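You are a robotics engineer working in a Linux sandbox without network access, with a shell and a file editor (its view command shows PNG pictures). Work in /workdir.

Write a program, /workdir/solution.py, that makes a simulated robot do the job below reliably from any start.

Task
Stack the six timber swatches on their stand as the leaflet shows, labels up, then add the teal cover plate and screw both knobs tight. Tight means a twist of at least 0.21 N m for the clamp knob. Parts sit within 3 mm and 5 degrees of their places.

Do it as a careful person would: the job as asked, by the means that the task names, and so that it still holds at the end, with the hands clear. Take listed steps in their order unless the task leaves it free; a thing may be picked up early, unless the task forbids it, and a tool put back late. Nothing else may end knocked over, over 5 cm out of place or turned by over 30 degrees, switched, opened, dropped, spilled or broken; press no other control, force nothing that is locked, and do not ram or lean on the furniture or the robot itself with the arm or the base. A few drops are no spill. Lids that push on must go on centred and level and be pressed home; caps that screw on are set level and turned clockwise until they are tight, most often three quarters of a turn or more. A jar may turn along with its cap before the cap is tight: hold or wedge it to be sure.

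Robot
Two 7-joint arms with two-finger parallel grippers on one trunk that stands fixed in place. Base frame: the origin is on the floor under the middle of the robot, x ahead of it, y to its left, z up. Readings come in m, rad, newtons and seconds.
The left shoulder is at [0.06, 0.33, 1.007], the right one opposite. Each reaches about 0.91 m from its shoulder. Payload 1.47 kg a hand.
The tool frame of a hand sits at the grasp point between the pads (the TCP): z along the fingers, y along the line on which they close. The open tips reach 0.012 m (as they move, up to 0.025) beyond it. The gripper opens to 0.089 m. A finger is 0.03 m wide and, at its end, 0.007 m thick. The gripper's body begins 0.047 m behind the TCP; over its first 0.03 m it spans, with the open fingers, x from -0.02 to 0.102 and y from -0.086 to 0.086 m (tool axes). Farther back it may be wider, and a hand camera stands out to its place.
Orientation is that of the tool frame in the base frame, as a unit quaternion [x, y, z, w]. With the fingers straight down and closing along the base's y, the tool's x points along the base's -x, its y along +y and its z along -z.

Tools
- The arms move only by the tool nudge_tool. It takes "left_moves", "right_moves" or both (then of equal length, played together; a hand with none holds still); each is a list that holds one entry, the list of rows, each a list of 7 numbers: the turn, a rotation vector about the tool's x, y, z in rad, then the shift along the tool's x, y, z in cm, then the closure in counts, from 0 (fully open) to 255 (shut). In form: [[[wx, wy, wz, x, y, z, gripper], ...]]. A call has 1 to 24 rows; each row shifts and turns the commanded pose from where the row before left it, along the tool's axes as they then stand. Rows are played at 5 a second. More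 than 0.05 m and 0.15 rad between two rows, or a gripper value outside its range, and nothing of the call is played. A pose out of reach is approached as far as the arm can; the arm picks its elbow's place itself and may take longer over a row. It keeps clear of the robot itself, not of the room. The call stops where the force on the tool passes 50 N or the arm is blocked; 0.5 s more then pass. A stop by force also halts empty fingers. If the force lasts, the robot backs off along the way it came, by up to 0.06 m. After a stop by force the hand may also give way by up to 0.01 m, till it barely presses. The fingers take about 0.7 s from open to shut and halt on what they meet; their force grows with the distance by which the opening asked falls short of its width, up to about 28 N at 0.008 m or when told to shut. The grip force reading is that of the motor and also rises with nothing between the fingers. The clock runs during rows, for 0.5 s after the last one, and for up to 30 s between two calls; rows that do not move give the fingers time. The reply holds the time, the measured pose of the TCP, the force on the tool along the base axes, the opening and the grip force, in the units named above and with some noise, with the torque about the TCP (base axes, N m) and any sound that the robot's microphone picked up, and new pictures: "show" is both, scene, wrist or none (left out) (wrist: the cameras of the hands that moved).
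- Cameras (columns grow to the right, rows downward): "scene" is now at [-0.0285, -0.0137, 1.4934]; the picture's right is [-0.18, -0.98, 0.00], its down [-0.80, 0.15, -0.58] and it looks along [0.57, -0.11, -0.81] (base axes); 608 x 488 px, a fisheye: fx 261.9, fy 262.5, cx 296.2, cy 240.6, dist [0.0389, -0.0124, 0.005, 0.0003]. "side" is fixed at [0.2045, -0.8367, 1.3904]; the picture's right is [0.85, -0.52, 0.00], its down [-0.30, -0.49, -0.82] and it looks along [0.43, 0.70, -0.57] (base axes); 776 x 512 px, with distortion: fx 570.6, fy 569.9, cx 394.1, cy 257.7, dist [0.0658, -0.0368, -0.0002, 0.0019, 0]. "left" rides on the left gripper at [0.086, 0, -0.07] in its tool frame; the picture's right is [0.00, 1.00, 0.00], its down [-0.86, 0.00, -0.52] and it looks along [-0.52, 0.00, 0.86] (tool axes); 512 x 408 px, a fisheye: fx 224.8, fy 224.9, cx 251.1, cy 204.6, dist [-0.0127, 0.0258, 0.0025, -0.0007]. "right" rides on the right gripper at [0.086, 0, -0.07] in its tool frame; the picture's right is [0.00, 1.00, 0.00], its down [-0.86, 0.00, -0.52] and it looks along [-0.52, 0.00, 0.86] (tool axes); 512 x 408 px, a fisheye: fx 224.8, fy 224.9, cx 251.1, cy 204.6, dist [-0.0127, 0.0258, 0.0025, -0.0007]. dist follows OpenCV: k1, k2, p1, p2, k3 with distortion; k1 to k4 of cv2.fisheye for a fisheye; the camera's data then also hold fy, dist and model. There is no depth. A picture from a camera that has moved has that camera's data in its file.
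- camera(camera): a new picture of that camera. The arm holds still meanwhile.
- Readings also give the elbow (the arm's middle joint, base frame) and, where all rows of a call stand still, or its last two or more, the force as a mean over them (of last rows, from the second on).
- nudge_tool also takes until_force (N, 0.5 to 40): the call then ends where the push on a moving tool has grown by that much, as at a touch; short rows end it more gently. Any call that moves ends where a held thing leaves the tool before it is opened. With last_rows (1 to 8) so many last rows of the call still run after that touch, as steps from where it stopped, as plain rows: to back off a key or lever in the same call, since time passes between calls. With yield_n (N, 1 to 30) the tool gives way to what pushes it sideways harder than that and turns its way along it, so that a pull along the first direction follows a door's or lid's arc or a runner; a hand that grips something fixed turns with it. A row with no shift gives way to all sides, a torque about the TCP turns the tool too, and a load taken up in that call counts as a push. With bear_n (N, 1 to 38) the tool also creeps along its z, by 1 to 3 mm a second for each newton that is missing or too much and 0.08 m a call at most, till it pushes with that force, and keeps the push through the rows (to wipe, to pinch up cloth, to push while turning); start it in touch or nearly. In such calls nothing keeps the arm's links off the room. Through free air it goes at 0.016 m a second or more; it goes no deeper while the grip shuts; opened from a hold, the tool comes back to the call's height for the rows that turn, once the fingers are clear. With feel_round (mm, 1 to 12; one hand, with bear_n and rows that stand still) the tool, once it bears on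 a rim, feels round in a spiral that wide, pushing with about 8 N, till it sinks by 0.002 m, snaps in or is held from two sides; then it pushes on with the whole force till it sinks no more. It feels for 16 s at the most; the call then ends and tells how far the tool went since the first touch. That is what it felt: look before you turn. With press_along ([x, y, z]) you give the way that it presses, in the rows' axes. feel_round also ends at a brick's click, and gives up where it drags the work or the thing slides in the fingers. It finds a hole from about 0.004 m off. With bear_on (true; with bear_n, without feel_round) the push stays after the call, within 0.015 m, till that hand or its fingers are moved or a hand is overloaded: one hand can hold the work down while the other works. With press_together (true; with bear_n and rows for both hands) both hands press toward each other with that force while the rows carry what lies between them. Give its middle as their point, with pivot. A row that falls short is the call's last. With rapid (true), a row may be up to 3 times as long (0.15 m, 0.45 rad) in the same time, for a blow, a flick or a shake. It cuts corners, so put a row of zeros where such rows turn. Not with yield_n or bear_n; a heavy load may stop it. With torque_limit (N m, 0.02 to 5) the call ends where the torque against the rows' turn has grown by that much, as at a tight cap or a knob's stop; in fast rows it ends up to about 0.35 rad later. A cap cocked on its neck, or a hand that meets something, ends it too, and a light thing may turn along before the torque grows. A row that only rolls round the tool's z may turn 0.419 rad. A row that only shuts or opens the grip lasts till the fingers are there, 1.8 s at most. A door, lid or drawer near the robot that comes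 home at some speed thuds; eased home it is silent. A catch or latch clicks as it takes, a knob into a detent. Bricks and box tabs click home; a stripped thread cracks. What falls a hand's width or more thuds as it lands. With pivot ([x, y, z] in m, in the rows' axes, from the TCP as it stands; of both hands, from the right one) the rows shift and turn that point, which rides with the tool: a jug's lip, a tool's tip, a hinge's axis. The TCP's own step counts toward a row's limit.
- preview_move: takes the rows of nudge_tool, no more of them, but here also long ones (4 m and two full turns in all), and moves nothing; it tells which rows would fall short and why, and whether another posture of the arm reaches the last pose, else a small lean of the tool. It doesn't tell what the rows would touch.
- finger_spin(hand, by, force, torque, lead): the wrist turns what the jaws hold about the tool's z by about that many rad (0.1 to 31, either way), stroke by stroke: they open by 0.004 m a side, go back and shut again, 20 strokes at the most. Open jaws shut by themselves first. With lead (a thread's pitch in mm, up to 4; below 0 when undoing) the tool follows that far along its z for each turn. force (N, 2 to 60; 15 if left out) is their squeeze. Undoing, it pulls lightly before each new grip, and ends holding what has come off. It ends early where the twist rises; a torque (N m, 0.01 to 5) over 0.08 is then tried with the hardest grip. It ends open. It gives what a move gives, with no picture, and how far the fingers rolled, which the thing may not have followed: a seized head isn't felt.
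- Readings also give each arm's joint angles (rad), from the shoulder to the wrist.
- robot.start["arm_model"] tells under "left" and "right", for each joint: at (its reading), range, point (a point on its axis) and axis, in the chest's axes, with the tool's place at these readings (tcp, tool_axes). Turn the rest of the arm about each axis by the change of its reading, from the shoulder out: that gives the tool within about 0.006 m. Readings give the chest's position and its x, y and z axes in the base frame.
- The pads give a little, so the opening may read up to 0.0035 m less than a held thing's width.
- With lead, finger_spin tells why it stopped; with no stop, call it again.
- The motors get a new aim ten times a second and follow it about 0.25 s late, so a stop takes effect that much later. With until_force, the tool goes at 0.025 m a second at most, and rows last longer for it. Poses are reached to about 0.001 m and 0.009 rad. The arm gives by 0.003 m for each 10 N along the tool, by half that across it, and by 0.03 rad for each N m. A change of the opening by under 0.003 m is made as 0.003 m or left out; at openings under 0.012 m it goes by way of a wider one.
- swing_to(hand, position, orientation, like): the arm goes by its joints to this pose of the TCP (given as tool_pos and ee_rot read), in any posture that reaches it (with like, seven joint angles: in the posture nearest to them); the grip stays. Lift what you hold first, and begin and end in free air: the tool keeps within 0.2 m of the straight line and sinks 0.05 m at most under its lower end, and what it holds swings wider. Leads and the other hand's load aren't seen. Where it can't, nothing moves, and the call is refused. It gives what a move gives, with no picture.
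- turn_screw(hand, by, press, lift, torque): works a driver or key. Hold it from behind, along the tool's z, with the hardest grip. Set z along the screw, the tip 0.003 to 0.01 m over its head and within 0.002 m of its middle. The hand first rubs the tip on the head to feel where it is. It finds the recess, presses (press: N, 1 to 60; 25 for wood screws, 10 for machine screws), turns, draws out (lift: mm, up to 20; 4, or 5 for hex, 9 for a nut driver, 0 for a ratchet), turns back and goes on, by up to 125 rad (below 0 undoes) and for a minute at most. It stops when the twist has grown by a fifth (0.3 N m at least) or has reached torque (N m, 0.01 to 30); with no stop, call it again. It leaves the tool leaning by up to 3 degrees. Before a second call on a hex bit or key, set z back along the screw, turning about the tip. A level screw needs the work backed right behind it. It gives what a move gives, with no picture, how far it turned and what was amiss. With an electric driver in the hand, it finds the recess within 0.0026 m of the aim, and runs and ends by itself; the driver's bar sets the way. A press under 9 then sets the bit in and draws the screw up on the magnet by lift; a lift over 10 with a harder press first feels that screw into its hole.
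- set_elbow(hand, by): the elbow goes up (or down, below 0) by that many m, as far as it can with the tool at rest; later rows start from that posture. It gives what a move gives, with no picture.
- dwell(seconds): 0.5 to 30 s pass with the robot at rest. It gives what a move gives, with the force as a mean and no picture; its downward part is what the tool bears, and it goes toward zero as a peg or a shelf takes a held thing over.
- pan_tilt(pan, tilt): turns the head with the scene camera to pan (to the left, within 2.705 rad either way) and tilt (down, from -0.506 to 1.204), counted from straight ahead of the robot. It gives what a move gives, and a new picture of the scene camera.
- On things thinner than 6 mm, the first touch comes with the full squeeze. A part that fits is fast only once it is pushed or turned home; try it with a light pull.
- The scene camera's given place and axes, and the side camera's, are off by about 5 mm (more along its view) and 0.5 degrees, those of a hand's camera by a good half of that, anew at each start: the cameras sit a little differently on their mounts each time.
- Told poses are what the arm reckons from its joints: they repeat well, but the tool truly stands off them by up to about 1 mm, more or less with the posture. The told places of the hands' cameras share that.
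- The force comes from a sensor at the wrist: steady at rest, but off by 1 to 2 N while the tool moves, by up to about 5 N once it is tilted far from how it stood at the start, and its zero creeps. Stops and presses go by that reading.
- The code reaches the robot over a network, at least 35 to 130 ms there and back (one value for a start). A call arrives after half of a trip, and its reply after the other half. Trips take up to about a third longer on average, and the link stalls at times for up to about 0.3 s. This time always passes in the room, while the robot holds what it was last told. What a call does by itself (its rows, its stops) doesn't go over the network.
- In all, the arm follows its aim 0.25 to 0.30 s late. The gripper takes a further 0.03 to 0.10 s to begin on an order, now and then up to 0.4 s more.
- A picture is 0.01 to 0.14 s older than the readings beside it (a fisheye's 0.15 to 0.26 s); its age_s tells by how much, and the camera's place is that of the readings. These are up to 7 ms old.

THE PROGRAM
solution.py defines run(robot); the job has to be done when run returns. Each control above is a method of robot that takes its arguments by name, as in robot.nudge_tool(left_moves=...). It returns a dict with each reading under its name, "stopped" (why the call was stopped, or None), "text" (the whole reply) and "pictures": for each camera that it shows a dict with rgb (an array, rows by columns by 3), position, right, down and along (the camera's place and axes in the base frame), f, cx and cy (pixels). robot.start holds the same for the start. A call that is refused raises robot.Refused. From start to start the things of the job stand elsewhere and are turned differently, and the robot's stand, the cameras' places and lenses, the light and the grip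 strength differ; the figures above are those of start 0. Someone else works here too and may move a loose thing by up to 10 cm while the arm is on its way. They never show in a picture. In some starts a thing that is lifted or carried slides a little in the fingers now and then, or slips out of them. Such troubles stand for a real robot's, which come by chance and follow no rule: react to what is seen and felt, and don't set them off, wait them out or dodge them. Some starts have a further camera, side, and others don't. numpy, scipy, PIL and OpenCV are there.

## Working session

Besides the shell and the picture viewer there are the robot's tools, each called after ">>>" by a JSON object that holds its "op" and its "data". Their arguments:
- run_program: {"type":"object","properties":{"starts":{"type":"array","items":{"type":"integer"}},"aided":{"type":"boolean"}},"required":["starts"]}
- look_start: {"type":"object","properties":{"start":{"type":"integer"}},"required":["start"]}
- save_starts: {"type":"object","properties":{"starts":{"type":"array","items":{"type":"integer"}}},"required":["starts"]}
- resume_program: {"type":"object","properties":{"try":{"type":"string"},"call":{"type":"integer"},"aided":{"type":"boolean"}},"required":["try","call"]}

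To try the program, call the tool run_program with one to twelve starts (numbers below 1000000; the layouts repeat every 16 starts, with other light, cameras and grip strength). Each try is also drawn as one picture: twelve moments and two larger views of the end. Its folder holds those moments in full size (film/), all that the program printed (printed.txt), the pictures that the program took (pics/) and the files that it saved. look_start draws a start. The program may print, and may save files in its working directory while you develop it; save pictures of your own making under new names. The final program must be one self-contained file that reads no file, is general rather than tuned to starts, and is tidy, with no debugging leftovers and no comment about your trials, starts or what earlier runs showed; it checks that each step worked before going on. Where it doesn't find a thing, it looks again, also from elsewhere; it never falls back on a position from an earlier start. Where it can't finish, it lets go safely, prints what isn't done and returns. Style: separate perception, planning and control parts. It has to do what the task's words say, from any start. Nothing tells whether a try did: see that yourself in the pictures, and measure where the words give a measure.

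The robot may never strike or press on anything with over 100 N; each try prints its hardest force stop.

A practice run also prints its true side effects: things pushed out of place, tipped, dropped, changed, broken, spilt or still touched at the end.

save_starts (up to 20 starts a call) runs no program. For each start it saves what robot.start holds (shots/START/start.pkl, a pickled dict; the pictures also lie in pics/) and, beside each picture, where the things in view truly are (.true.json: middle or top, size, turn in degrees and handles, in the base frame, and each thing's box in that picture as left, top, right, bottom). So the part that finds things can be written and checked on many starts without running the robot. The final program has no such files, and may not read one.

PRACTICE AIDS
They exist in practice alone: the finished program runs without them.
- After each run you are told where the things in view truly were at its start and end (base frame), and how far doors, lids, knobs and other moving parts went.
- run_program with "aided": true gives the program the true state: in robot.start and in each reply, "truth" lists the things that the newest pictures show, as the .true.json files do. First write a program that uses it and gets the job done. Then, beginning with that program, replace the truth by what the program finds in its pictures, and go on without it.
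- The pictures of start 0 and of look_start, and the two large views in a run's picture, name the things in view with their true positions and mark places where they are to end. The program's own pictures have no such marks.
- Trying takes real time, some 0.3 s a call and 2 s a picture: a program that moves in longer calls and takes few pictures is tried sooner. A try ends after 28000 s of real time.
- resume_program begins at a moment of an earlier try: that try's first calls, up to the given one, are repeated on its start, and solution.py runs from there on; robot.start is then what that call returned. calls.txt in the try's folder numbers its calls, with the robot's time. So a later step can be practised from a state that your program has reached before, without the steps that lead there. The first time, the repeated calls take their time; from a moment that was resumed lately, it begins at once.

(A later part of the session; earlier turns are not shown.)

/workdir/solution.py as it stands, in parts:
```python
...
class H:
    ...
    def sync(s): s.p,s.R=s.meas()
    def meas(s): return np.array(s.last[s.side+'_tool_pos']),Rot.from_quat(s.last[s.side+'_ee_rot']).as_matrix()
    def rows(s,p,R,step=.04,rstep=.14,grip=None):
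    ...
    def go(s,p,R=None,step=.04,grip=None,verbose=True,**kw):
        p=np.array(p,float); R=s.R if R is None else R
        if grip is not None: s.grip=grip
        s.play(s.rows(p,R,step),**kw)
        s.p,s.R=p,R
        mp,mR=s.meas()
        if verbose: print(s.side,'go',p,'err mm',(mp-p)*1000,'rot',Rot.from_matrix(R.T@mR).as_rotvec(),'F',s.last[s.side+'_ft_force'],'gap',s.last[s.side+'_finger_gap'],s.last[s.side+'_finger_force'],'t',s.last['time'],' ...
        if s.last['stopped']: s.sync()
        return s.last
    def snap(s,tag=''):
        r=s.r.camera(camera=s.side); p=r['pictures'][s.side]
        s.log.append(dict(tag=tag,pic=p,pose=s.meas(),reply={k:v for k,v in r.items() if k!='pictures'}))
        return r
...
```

View /tmp/a.png

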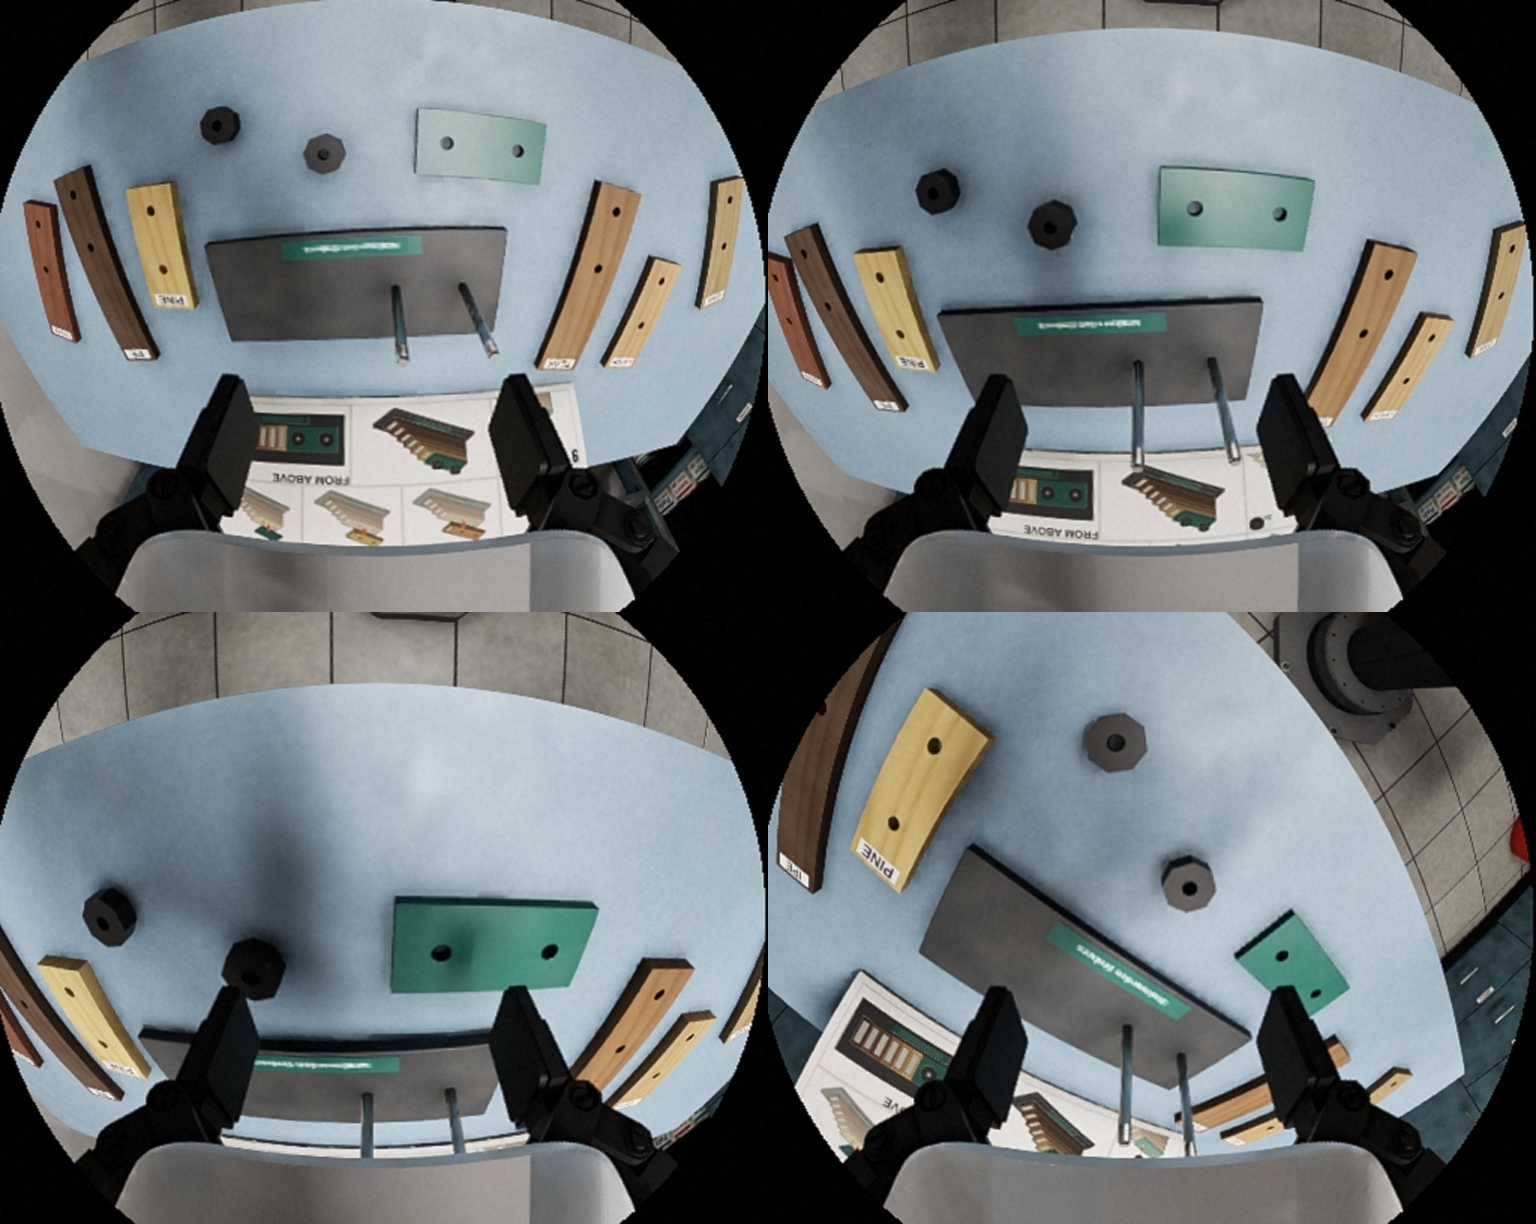

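```bash
cd /workdir/dev && cat > cam0.py <<'EOF'
import numpy as np, cv2, pickle
def project(p,X):
    d=X-p['position']; x=d@p['right']; y=d@p['down']; z=d@p['along']
    r=np.hypot(x,y)+1e-12; th=np.arctan2(r,z); k=p['dist']
    t=th*(1+k[0]*th**2+k[1]*th**4+k[2]*th**6+k[3]*th**8)
    return np.stack([p['cx']+p['f']*t*x/r,p['cy']+p['fy']*t*y/r],-1)
def ortho(p,c,yaw,L,W,z,res):
    a=np.radians(yaw); u=np.array([np.cos(a),np.sin(a),0]); v=np.array([np.sin(a),-np.cos(a),0])
    s=np.arange(-L/2,L/2+1e-9,res); t=np.arange(-W/2,W/2+1e-9,res)
    X=np.array([c[0],c[1],z])+s[None,:,None]*u+t[:,None,None]*v
    m=project(p,X).astype(np.float32)
    return cv2.remap(p['rgb'][...,::-1].copy(),m[...,0],m[...,1],cv2.INTER_CUBIC)
def grid(im,res,step=.01):
    im=im.copy(); n=int(round(step/res)); h,w=im.shape[:2]
    for x in range((w//2)%n,w,n):
        for y in range((h//2)%n,h,n): im[max(0,y-1):y+1,max(0,x-1):x+1]=(0,0,255)
    return im
EOF
python3 -c "
from cam0 import *
L=pickle.load(open('../runs/002_start0/log.pkl','rb'))
r=.0002
a=grid(ortho(L[1]['pic'],(.74,-.137),-88,.28,.13,.75,r),r)
b=np.hstack([grid(ortho(L[3]['pic'],(.622,-.04),-91,.12,.07,.748,r),r),grid(ortho(L[3]['pic'],(.629,-.156),-95,.04,.07,.757,r),r),grid(ortho(L[7]['pic'],(.698,-.314),-2,.14,.07,.752,r),r)])
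w=max(a.shape[1],b.shape[1])
pad=lambda i:np.pad(i,((0,0),(0,w-i.shape[1]),(0,0)))
cv2.imwrite('/tmp/a.png',np.vstack([pad(a),pad(b)]))
for l in L: print(l['tag'],l['pic']['position'],l['pic']['age_s'])
"
```

```text
a [ 0.4657 -0.1998  1.0181] 0.205
b [ 0.6155 -0.1195  0.997 ] 0.229
c [ 0.5952 -0.1389  0.9486] 0.228
c [ 0.5746 -0.0996  0.948 ] 0.211
d [ 0.5354 -0.0996  0.8687] 0.221
e [ 0.6139 -0.2021  0.9677] 0.227
f [ 0.6145 -0.2026  0.9676] 0.229
g [ 0.5935 -0.2257  0.9184] 0.217
h [ 0.5884 -0.2361  0.9211] 0.226
i [ 0.5885 -0.236   0.9213] 0.235
j [ 0.5879 -0.2356  0.8707] 0.211
```

View /tmp/a.png

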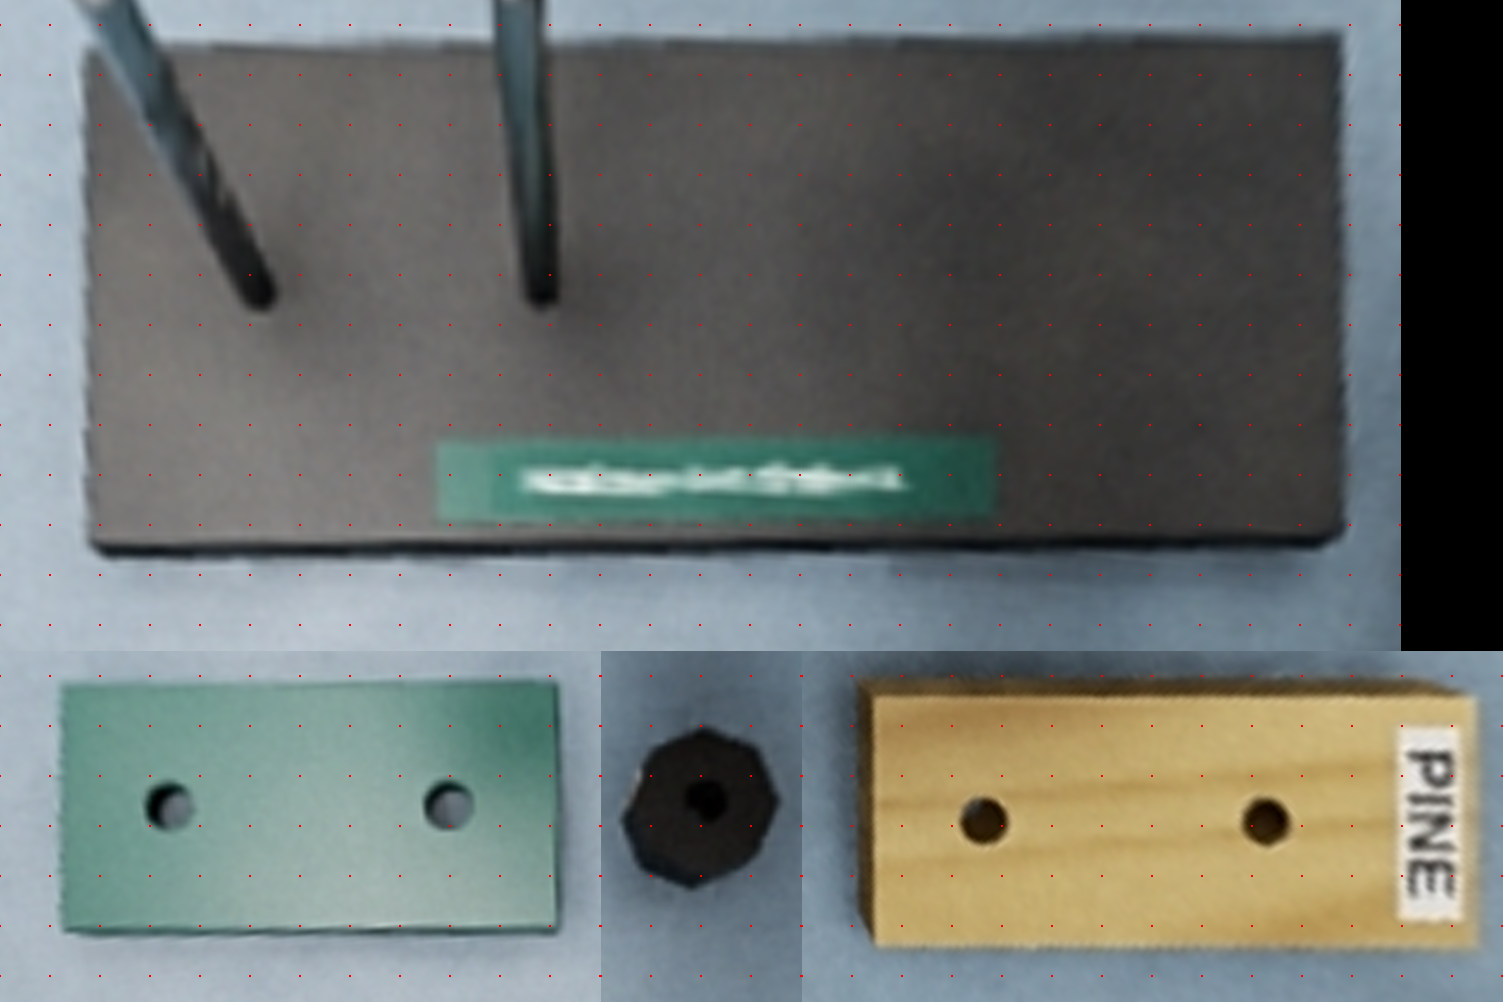

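```bash
cd /workdir/dev && cat > xlib.py <<'EOF'
import numpy as np, pickle, time, os
from scipy.spatial.transform import Rotation as Rot
np.set_printoptions(precision=4, suppress=True, linewidth=200)
def wrap(a): return (a+np.pi)%(2*np.pi)-np.pi
def ori(yaw, tilt=0.0):
    x=np.array([np.cos(yaw),np.sin(yaw),0]); z=np.array([0,0,-1.]); y=np.cross(z,x)
    return np.stack([x,y,z],1)@Rot.from_rotvec([0,tilt,0]).as_matrix()
def ext(g): return .0253-.055+np.sqrt(.055**2-((g-.018)/2)**2)
def counts(g): return float(np.clip(255*(1-g/.0888),0,255))
D=np.radians
class H:
    def __init__(s,robot,side):
        s.r=robot; s.side=side; s.last=robot.start; s.sync(); s.grip=0; s.log=[]
        s.sh=np.array([.06,.33 if side=='left' else -.33])
    def sync(s): s.p,s.R=s.meas()
    def meas(s): return np.array(s.last[s.side+'_tool_pos']),Rot.from_quat(s.last[s.side+'_ee_rot']).as_matrix()
    def head(s,p): return np.arctan2(p[1]-s.sh[1],p[0]-s.sh[0])
    def rows(s,p,R,step=.04,rstep=.14):
        yaw=lambda M: np.arctan2(-M[0,1]*-1,-M[1,1])
        y0,y1=yaw(s.R),yaw(R)
        q7=s.last[s.side+'_joint angles'][6]*(1 if s.side=='left' else -1)
        rel0=q7+wrap(y0-s.head(s.p)-q7); rel1=wrap(y1-s.head(p))
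        dy=(s.head(p)+rel1)-(s.head(s.p)+rel0)
        w=Rot.from_matrix((Rot.from_rotvec([0,0,dy]).as_matrix()@s.R).T@R).as_rotvec()
        n=max(1,int(np.ceil(max(np.linalg.norm(p-s.p)/step,(abs(dy)+np.linalg.norm(w))/rstep))))
        out=[]; Rc=s.R.copy()
        for i in range(1,n+1):
            Rn=Rot.from_rotvec([0,0,dy*i/n]).as_matrix()@s.R@Rot.from_rotvec(w*i/n).as_matrix()
            out.append([*Rot.from_matrix(Rc.T@Rn).as_rotvec(),*(100*Rc.T@(p-s.p)/n),s.grip]); Rc=Rn
        return [[float(v) for v in r] for r in out]
    def play(s,rows,**kw):
        for i in range(0,len(rows),24):
            s.last=s.r.nudge_tool(**{s.side+'_moves':[rows[i:i+24]]},**kw)
            if s.last['stopped']: break
        return s.last
    def rep(s,tag):
        mp,mR=s.meas(); L=s.last; k=s.side
        print(tag,s.p,'e',((mp-s.p)*1000).round(1),(Rot.from_matrix(s.R.T@mR).as_rotvec()*1000).round(0),'F',L[k+'_ft_force'],L[k+'_ft_torque'],'g',L[k+'_finger_gap'],L[k+'_finger_force'],'t',L['time'],(L['stopped'] or '')[:90],{a:b for a,b in L.items() if 'sound' in a or 'hear' in a})
    def go(s,p,R=None,step=.04,gap=None,tag='go',still=0,**kw):
        p=np.array(p,float); R=s.R if R is None else R
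        if gap is not None: s.grip=counts(gap)
        s.play(s.rows(p,R,step)+[[0,0,0,0,0,0,s.grip]]*still,**kw)
        s.p,s.R=p,R
        if tag: s.rep(tag)
        if s.last['stopped']: s.sync()
        return s.last
    def up(s,dz,**kw): return s.go(s.p+[0,0,dz],**kw)
    def jaw(s,gap,**kw): return s.go(s.p,gap=gap,tag='jaw',**kw)
    def snap(s,tag=''):
        r=s.go(s.p,tag=None,still=1,show='wrist'); p=r['pictures'][s.side]
        s.log.append(dict(tag=tag,pic=p,pose=s.meas(),reply={k:v for k,v in r.items() if k!='pictures'}))
        pickle.dump(s.log,open(f'log_{s.side}.pkl','wb'))
        return r
def things(reply,name): return [t for t in reply['truth'] if name in t['name']]
EOF
cat > e2.py <<'EOF'
def run(robot):
    h=H(robot,'right'); S=robot.start
    h.go([.56,-.2,.95],ori(0)); print(h.last['right_joint angles'])
    h.snap('survey')
    for (t,to,w) in [(things(S,'knob')[0],(.55,-.16),.028),(things(S,'knob')[1],(.55,-.25),.028),(things(S,'cover')[0],(.55,-.03),.05)]:
        c=np.array(t['centre']); R=ori(D(t['yaw']))
        z=.74+ext(w)+.001
        h.go([c[0],c[1],.82],R,gap=w+.014); h.snap('pre '+t['name'])
        h.go([c[0],c[1],z]); h.jaw(0); h.snap('grip'); h.up(.03,still=3); h.snap('lifted')
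        h.go([*to,h.p[2]]); h.go([*to,z-.002],step=.004,until_force=3); h.jaw(w+.014); h.up(.06)
    st=things(S,'stand')[0]; c=np.array(st['centre']); a=D(st['yaw']); u=np.array([np.cos(a),np.sin(a),0])
    m=c-.062*u; m[2]=.80; R=ori(a+np.pi/2,D(30))
    h.go([.62,-.1,.9],ori(a+np.pi/2),gap=.085); h.snap('stand')
    h.go(m-.07*R[:,2]+[0,0,.02],R); h.snap('tilt'); print(h.last['right_joint angles'])
    h.go(m,step=.01,until_force=5); h.snap('at studs'); h.jaw(0)
    for i in range(4): h.go(h.p+[-.012,0,0],step=.003,tag='drag')
    h.snap('dragged'); print(things(h.last,'stand'))
    for i in range(3): h.up(.003,step=.001,still=3,tag='lift')
    h.up(-.009,step=.001,still=3)
    h.jaw(.085); h.go(h.p-.07*R[:,2]); h.go([.62,-.1,.92],ori(0)); h.snap('after'); print(things(h.last,'stand'))
EOF
cat xlib.py e2.py > ../solution.py
```

```text
(no output)
```

>>> {"op": "run_program", "data": {"starts": [0], "aided": true}}

```text
start 0: the program ran to its end; ended at 88 s after 55 calls; force stops 0; side effects: none; picture: runs/003_start0/film.png
truly, at the start (base frame, m): swatch stand middle [0.74, -0.137, 0.793], turned -88.0 degrees; ipe swatch middle [0.718, -0.402, 0.746], turned 5.0 degrees; teak swatch middle [0.738, 0.084, 0.746], turned -5.0 degrees; cedar swatch middle [0.716, -0.503, 0.746], turned -16.0 degrees; oak swatch middle [0.678, 0.28, 0.746], turned 19.0 degrees; larch swatch middle [0.773, 0.178, 0.746], turned -6.0 degrees; pine swatch middle [0.698, -0.314, 0.746], turned -2.0 degrees; cover plate middle [0.622, -0.04, 0.744], turned -91.0 degrees; clamp knob middle [0.629, -0.156, 0.748], turned -95.0 degrees; clamp knob middle [0.6, -0.235, 0.748], turned -107.0 degrees
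truly, at the end (base frame, m): swatch stand middle [0.713, -0.137, 0.793], turned -75.0 degrees; ipe swatch middle [0.718, -0.402, 0.746], turned 5.0 degrees; teak swatch middle [0.738, 0.084, 0.746], turned -5.0 degrees; cedar swatch middle [0.716, -0.503, 0.746], turned -16.0 degrees; oak swatch middle [0.678, 0.28, 0.746], turned 19.0 degrees; larch swatch middle [0.773, 0.178, 0.746], turned -6.0 degrees; pine swatch middle [0.698, -0.314, 0.746], turned -2.0 degrees; cover plate middle [0.551, -0.029, 0.744], turned -91.0 degrees; clamp knob middle [0.55, -0.16, 0.748], turned -95.0 degrees; clamp knob middle [0.55, -0.249, 0.748], turned -107.0 degrees; swatch stack leaflet middle [0.969, -0.093, 0.873], turned -88.0 degrees
e force on the tool changed by as much as was asked; the  {}
jaw [ 0.5514 -0.0298  0.7646] e [-0.1  0.1  0. ] [0. 0. 0.] F [-0.1, -0.2, 0.2] [0.03, -0.02, 0.0] g 0.064 0.0 t 51.1  {}
go [ 0.5514 -0.0298  0.8246] e [-1.6  0.  -0.9] [0. 0. 0.] F [-0.3, -0.3, -0.1] [0.04, -0.05, 0.0] g 0.064 0.1 t 52.1  {}
go [ 0.62 -0.1   0.9 ] e [-1.3 -1.1 -0.2] [-0.  2.  1.] F [-0.2, -0.1, 0.1] [0.01, -0.03, 0.0] g 0.0848 0.1 t 55.2  {}
go [ 0.7029 -0.0763  0.8806] e [-1.7 -0.3 -0. ] [0. 2. 2.] F [0.0, 0.0, 0.1] [0.01, 0.0, 0.0] g 0.0848 0.1 t 57.8  {}
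[1.063, 0.723, -0.763, 1.71, 0.55, 0.429, 0.072]
go [ 0.7378 -0.075   0.8   ] e [-0.6 -0.7  0.2] [0. 2. 2.] F [-0.1, -0.2, 0.3] [0.03, 0.0, 0.02] g 0.0848 0.0 t 63.0  {}
jaw [ 0.7378 -0.075   0.8   ] e [-0.7 -0.9  0.3] [0. 2. 2.] F [0.8, -0.3, 0.3] [0.1, -0.03, 0.34] g 0.0636 28.2 t 65.7  {}
drag [ 0.7258 -0.075   0.8   ] e [ 2.1 -0.8  0.1] [ 1.  9. -2.] F [6.7, 0.8, 0.3] [0.01, -0.09, 0.04] g 0.0636 27.6 t 67.4  {}
drag [ 0.7138 -0.075   0.8   ] e [ 2.1 -1.1  0. ] [2. 9. 2.] F [8.0, 1.5, 0.3] [0.12, 0.01, 0.16] g 0.0636 26.9 t 69.0  {}
drag [ 0.7018 -0.075   0.8   ] e [ 2.2 -1.5  0.2] [2. 9. 4.] F [5.4, -0.3, 0.3] [0.24, -0.02, 0.02] g 0.0628 26.0 t 70.7  {}
drag [ 0.6898 -0.075   0.8   ] e [ 2.1 -2.5  1. ] [-4. 11. 17.] F [6.8, -0.2, 0.3] [0.14, -0.08, -0.17] g 0.062 23.3 t 72.3  {}
[{'name': 'swatch stand', 'centre': [0.715, -0.137, 0.793], 'size': [0.25, 0.1, 0.106], 'yaw': -76.0, 'tilt': 0, 'foot_top_z': [0.74, 0.846]}]
lift [ 0.6898 -0.075   0.803 ] e [ 0.7 -2.7 -1.8] [-6.  3. 17.] F [4.3, -0.9, -2.2] [0.22, 0.01, -0.11] g 0.062 23.0 t 75.4  {}
lift [ 0.6898 -0.075   0.806 ] e [-0.8 -2.6 -4.6] [-3. -3. 14.] F [2.9, -0.6, -5.1] [0.09, 0.02, -0.45] g 0.062 23.1 t 77.5  {}
lift [ 0.6898 -0.075   0.809 ] e [-1.6 -2.9 -6.9] [-4. -8. 13.] F [-0.4, -2.8, -11.0] [0.17, 0.14, -0.32] g 0.062 22.5 t 79.6  {}
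go [ 0.6898 -0.075   0.8   ] e [-1.4 -2.9  2.2] [-4.  0. 17.] F [-6.6, -5.8, 0.1] [0.29, 0.2, -0.31] g 0.0616 22.6 t 82.8  {}
jaw [ 0.6898 -0.075   0.8   ] e [-1.  -2.6  2.6] [-4.  0. 28.] F [0.1, -0.2, 0.4] [0.03, 0.03, 0.01] g 0.0856 0.1 t 84.7  {}
go [ 0.6549 -0.0763  0.8606] e [-1.3 -0.1 -1.3] [ 1.  7. -2.] F [0.3, -0.1, 0.3] [0.01, 0.06, 0.01] g 0.0856 0.1 t 85.9  {}
go [ 0.62 -0.1   0.92] e [-1.7  0.  -0.4] [4. 6. 4.] F [0.0, 0.3, 0.2] [-0.03, -0.01, 0.0] g 0.0856 0.1 t 87.4  {}
[{'name': 'swatch stand', 'centre': [0.713, -0.137, 0.793], 'size': [0.25, 0.1, 0.106], 'yaw': -75.0, 'tilt': 0, 'foot_top_z': [0.74, 0.846]}]
```

```bash
cd /workdir/runs/003_start0; head -24 printed.txt | cut -c1-200; python3 -c "
import cv2,numpy as np,pickle
L=pickle.load(open('log_right.pkl','rb'))
print([l['tag'] for l in L])
ims=[L[i]['pic']['rgb'][...,::-1] for i in (0,1,3,9,11,13)]
cv2.imwrite('/tmp/a.png',np.vstack([np.hstack(ims[:3]),np.hstack(ims[3:])]))
"
```

```text
go [ 0.56 -0.2   0.95] e [-0.1  0.3 -0.1] [ 0. -2.  0.] F [-0.2, -0.1, 0.1] [0.01, -0.03, 0.0] g 0.0888 0.1 t 5.2  {}
[1.131, 0.283, -0.963, 1.874, 0.258, 1.117, 0.07]
go [ 0.629 -0.156  0.82 ] e [-0.6  0.1 -0.2] [-3.  6.  3.] F [-0.5, 0.2, -0.1] [-0.01, -0.09, 0.0] g 0.0424 0.0 t 9.3  {}
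go [ 0.629  -0.156   0.7661] e [0.1 0.1 0.5] [-1.  4. -1.] F [0.1, -0.2, 0.0] [0.03, -0.01, 0.01] g 0.0424 0.0 t 11.4  {}
jaw [ 0.629  -0.156   0.7661] e [-0.5  0.   0. ] [-1.  4. -1.] F [-0.2, -0.2, 0.1] [0.02, -0.04, 0.0] g 0.0284 27.9 t 12.7  {}
go [ 0.629  -0.156   0.7961] e [-0.2  0.   0.2] [-1.  4. -1.] F [-0.2, 0.1, -0.2] [-0.01, -0.03, 0.0] g 0.0284 27.8 t 15.2  {}
go [ 0.55   -0.16    0.7961] e [-1.   0.5  0.3] [-1.  4. -1.] F [-0.3, 0.0, -0.4] [0.01, -0.04, 0.0] g 0.0284 27.6 t 17.3  {}
go [ 0.55   -0.16    0.7641] e [-0.1  0.3  2. ] [-1.  4. -1.] F [0.1, -0.2, 0.4] [0.02, -0.01, 0.0] g 0.0284 28.1 t 19.9 stopped in row 9 (right hand): the force on the tool changed by as much as was 
jaw [ 0.5499 -0.1597  0.7661] e [0. 0. 0.] [0. 0. 0.] F [-0.2, -0.1, 0.1] [0.02, -0.03, 0.0] g 0.0424 0.2 t 21.4  {}
go [ 0.5499 -0.1597  0.8261] e [-0.5 -0.2  0.7] [0. 0. 0.] F [-0.3, -0.2, 0.1] [0.04, -0.04, 0.0] g 0.0424 0.0 t 22.4  {}
go [ 0.6   -0.235  0.82 ] e [ 0.1 -0.5 -0.3] [-3. -2. -3.] F [-0.1, -0.1, 0.0] [0.02, -0.01, 0.0] g 0.0424 0.0 t 23.8  {}
go [ 0.6    -0.235   0.7661] e [ 0.1 -0.1  0.1] [-3. -2. -3.] F [-0.1, -0.3, 0.1] [0.04, -0.03, 0.0] g 0.0424 0.1 t 25.9  {}
jaw [ 0.6    -0.235   0.7661] e [-0.1  0.   0.1] [-2. -1. -3.] F [-0.2, 0.0, 0.1] [0.0, -0.03, 0.0] g 0.0284 28.4 t 27.2  {}
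go [ 0.6    -0.235   0.7961] e [-0.4 -0.2 -0.4] [-3. -2. -3.] F [0.0, -0.1, -0.2] [0.02, -0.01, -0.01] g 0.0284 28.5 t 29.7  {}
go [ 0.55   -0.25    0.7961] e [-0.4  0.2 -0.1] [-2. -1. -3.] F [0.0, -0.3, -0.2] [0.05, 0.0, -0.01] g 0.0284 28.2 t 31.8  {}
go [ 0.55   -0.25    0.7641] e [-0.2  0.1  1.8] [-2. -1. -3.] F [-0.1, -0.2, 0.4] [0.03, -0.01, 0.0] g 0.0284 27.8 t 34.5 stopped in row 9 (right hand): the force on the tool changed by as much as was
jaw [ 0.5498 -0.2499  0.7659] e [ 0.   0.  -0.1] [0. 0. 0.] F [0.2, -0.2, 0.1] [0.03, 0.02, 0.0] g 0.0424 0.0 t 35.5  {}
go [ 0.5498 -0.2499  0.8259] e [-0.2 -0.3  0.3] [0. 0. 0.] F [0.2, 0.0, -0.1] [0.01, 0.01, -0.01] g 0.0424 0.0 t 36.7  {}
go [ 0.622 -0.04   0.82 ] e [ 0.2 -0.3 -0.3] [-3.  0.  2.] F [-0.1, 0.0, 0.1] [0.01, -0.02, 0.0] g 0.0644 0.1 t 38.7  {}
go [ 0.622  -0.04    0.7639] e [ 1.7 -0.7  1.1] [-1. -1.  2.] F [0.0, -0.1, 0.2] [0.02, -0.01, 0.0] g 0.0644 0.0 t 40.8  {}
jaw [ 0.622  -0.04    0.7639] e [ 0.6 -1.   0.6] [-1. -1.  2.] F [0.2, -0.1, 0.1] [0.01, 0.02, 0.0] g 0.05 27.6 t 42.6  {}
go [ 0.622  -0.04    0.7939] e [ 0.7 -0.4  0.3] [-1. -1.  2.] F [-0.1, 0.1, -0.3] [0.0, -0.01, -0.01] g 0.05 27.8 t 45.1  {}
go [ 0.55   -0.03    0.7939] e [ 0.7 -0.1  0.6] [-3.  0.  2.] F [-0.1, 0.0, -0.2] [0.02, -0.02, 0.0] g 0.05 28.0 t 47.4  {}
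go [ 0.55   -0.03    0.7619] e [1.4 0.2 2.7] [-3.  0.  2.] F [0.0, -0.1, 0.2] [-0.01, -0.02, 0.0] g 0.05 27.8 t 50.1 stopped in row 9 (right hand): the force on the tool changed by as much as was aske
['survey', 'pre clamp knob', 'grip', 'lifted', 'pre clamp knob', 'grip', 'lifted', 'pre cover plate', 'grip', 'lifted', 'stand', 'tilt', 'at studs', 'dragged', 'after']
```

View /tmp/a.png

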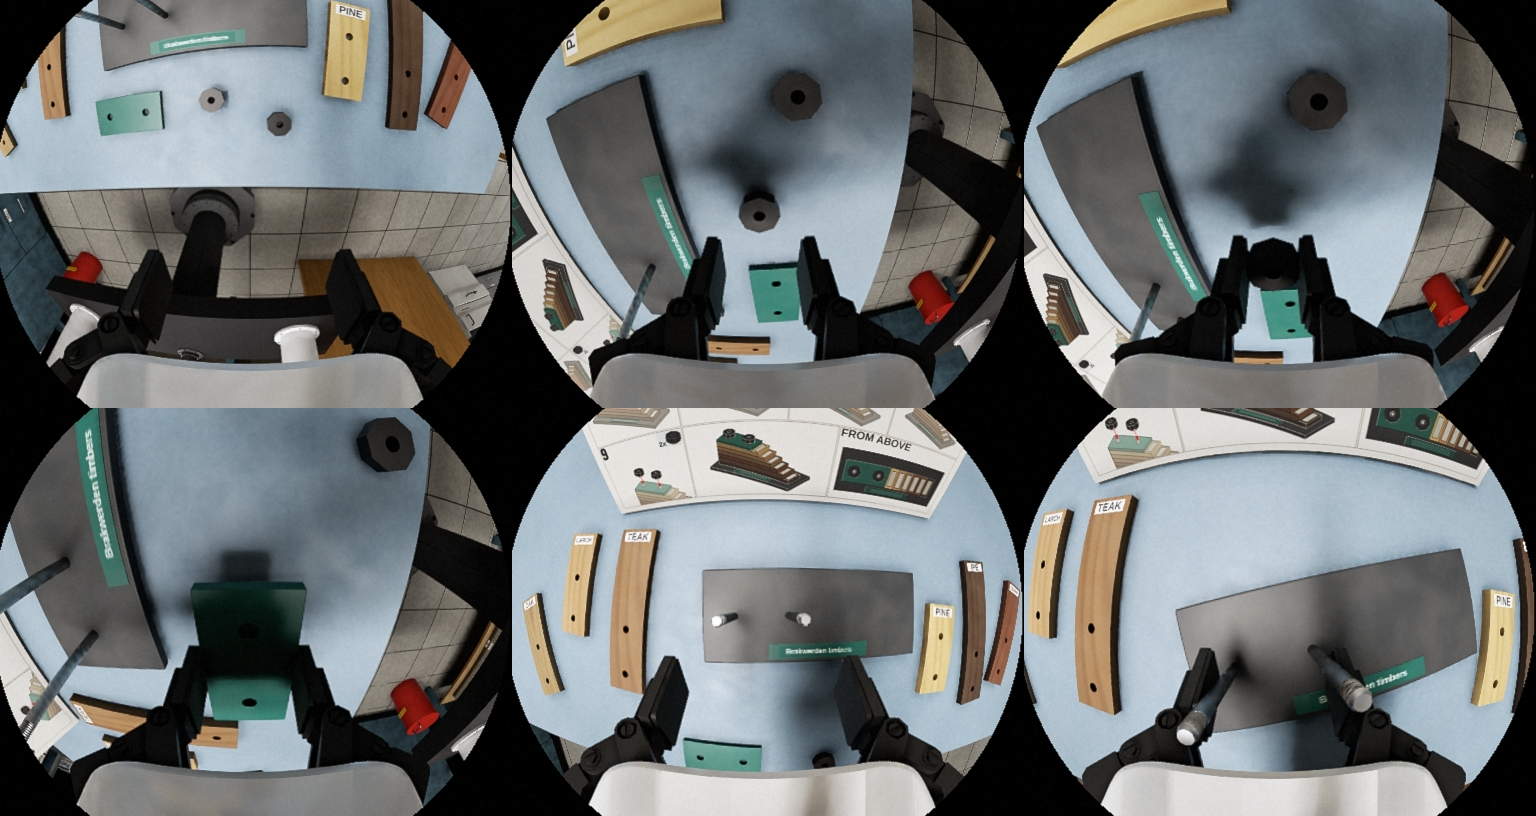

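```bash
cd /workdir/dev && cat > e3.py <<'EOF'
def run(robot):
    h=H(robot,'right'); l=H(robot,'left'); S=robot.start
    l.go([.45,.35,1.02],ori(0),tag=None)
    h.go([.45,-.4,1.02],ori(0),tag=None)
    h.go([.56,-.42,.96],ori(0,D(25)),tag=None); h.snap('survey')
    h.go([.56,-.13,.96],ori(0,D(25)),tag=None); h.snap('survey')
    for y in (110,0,-110):
        h.go([.66,-.16,.89],ori(D(y)),tag=None); h.snap('cal')
    st=things(S,'stand')[0]; c=np.array(st['centre']); a=D(st['yaw']); u=np.array([np.cos(a),np.sin(a),0])
    h.go([.66,-.14,.885],ori(a),tag=None); h.snap('look')
    h.go([.45,-.4,1.0],ori(0),tag=None)
    l.go([.56,.16,.96],ori(0,D(25)),tag=None); l.snap('survey')
    for y in (80,-80):
        l.go([.68,.2,.87],ori(D(y)),tag=None); l.snap('cal')
EOF
cat xlib.py e3.py > ../solution.py
```

```text
(no output)
```

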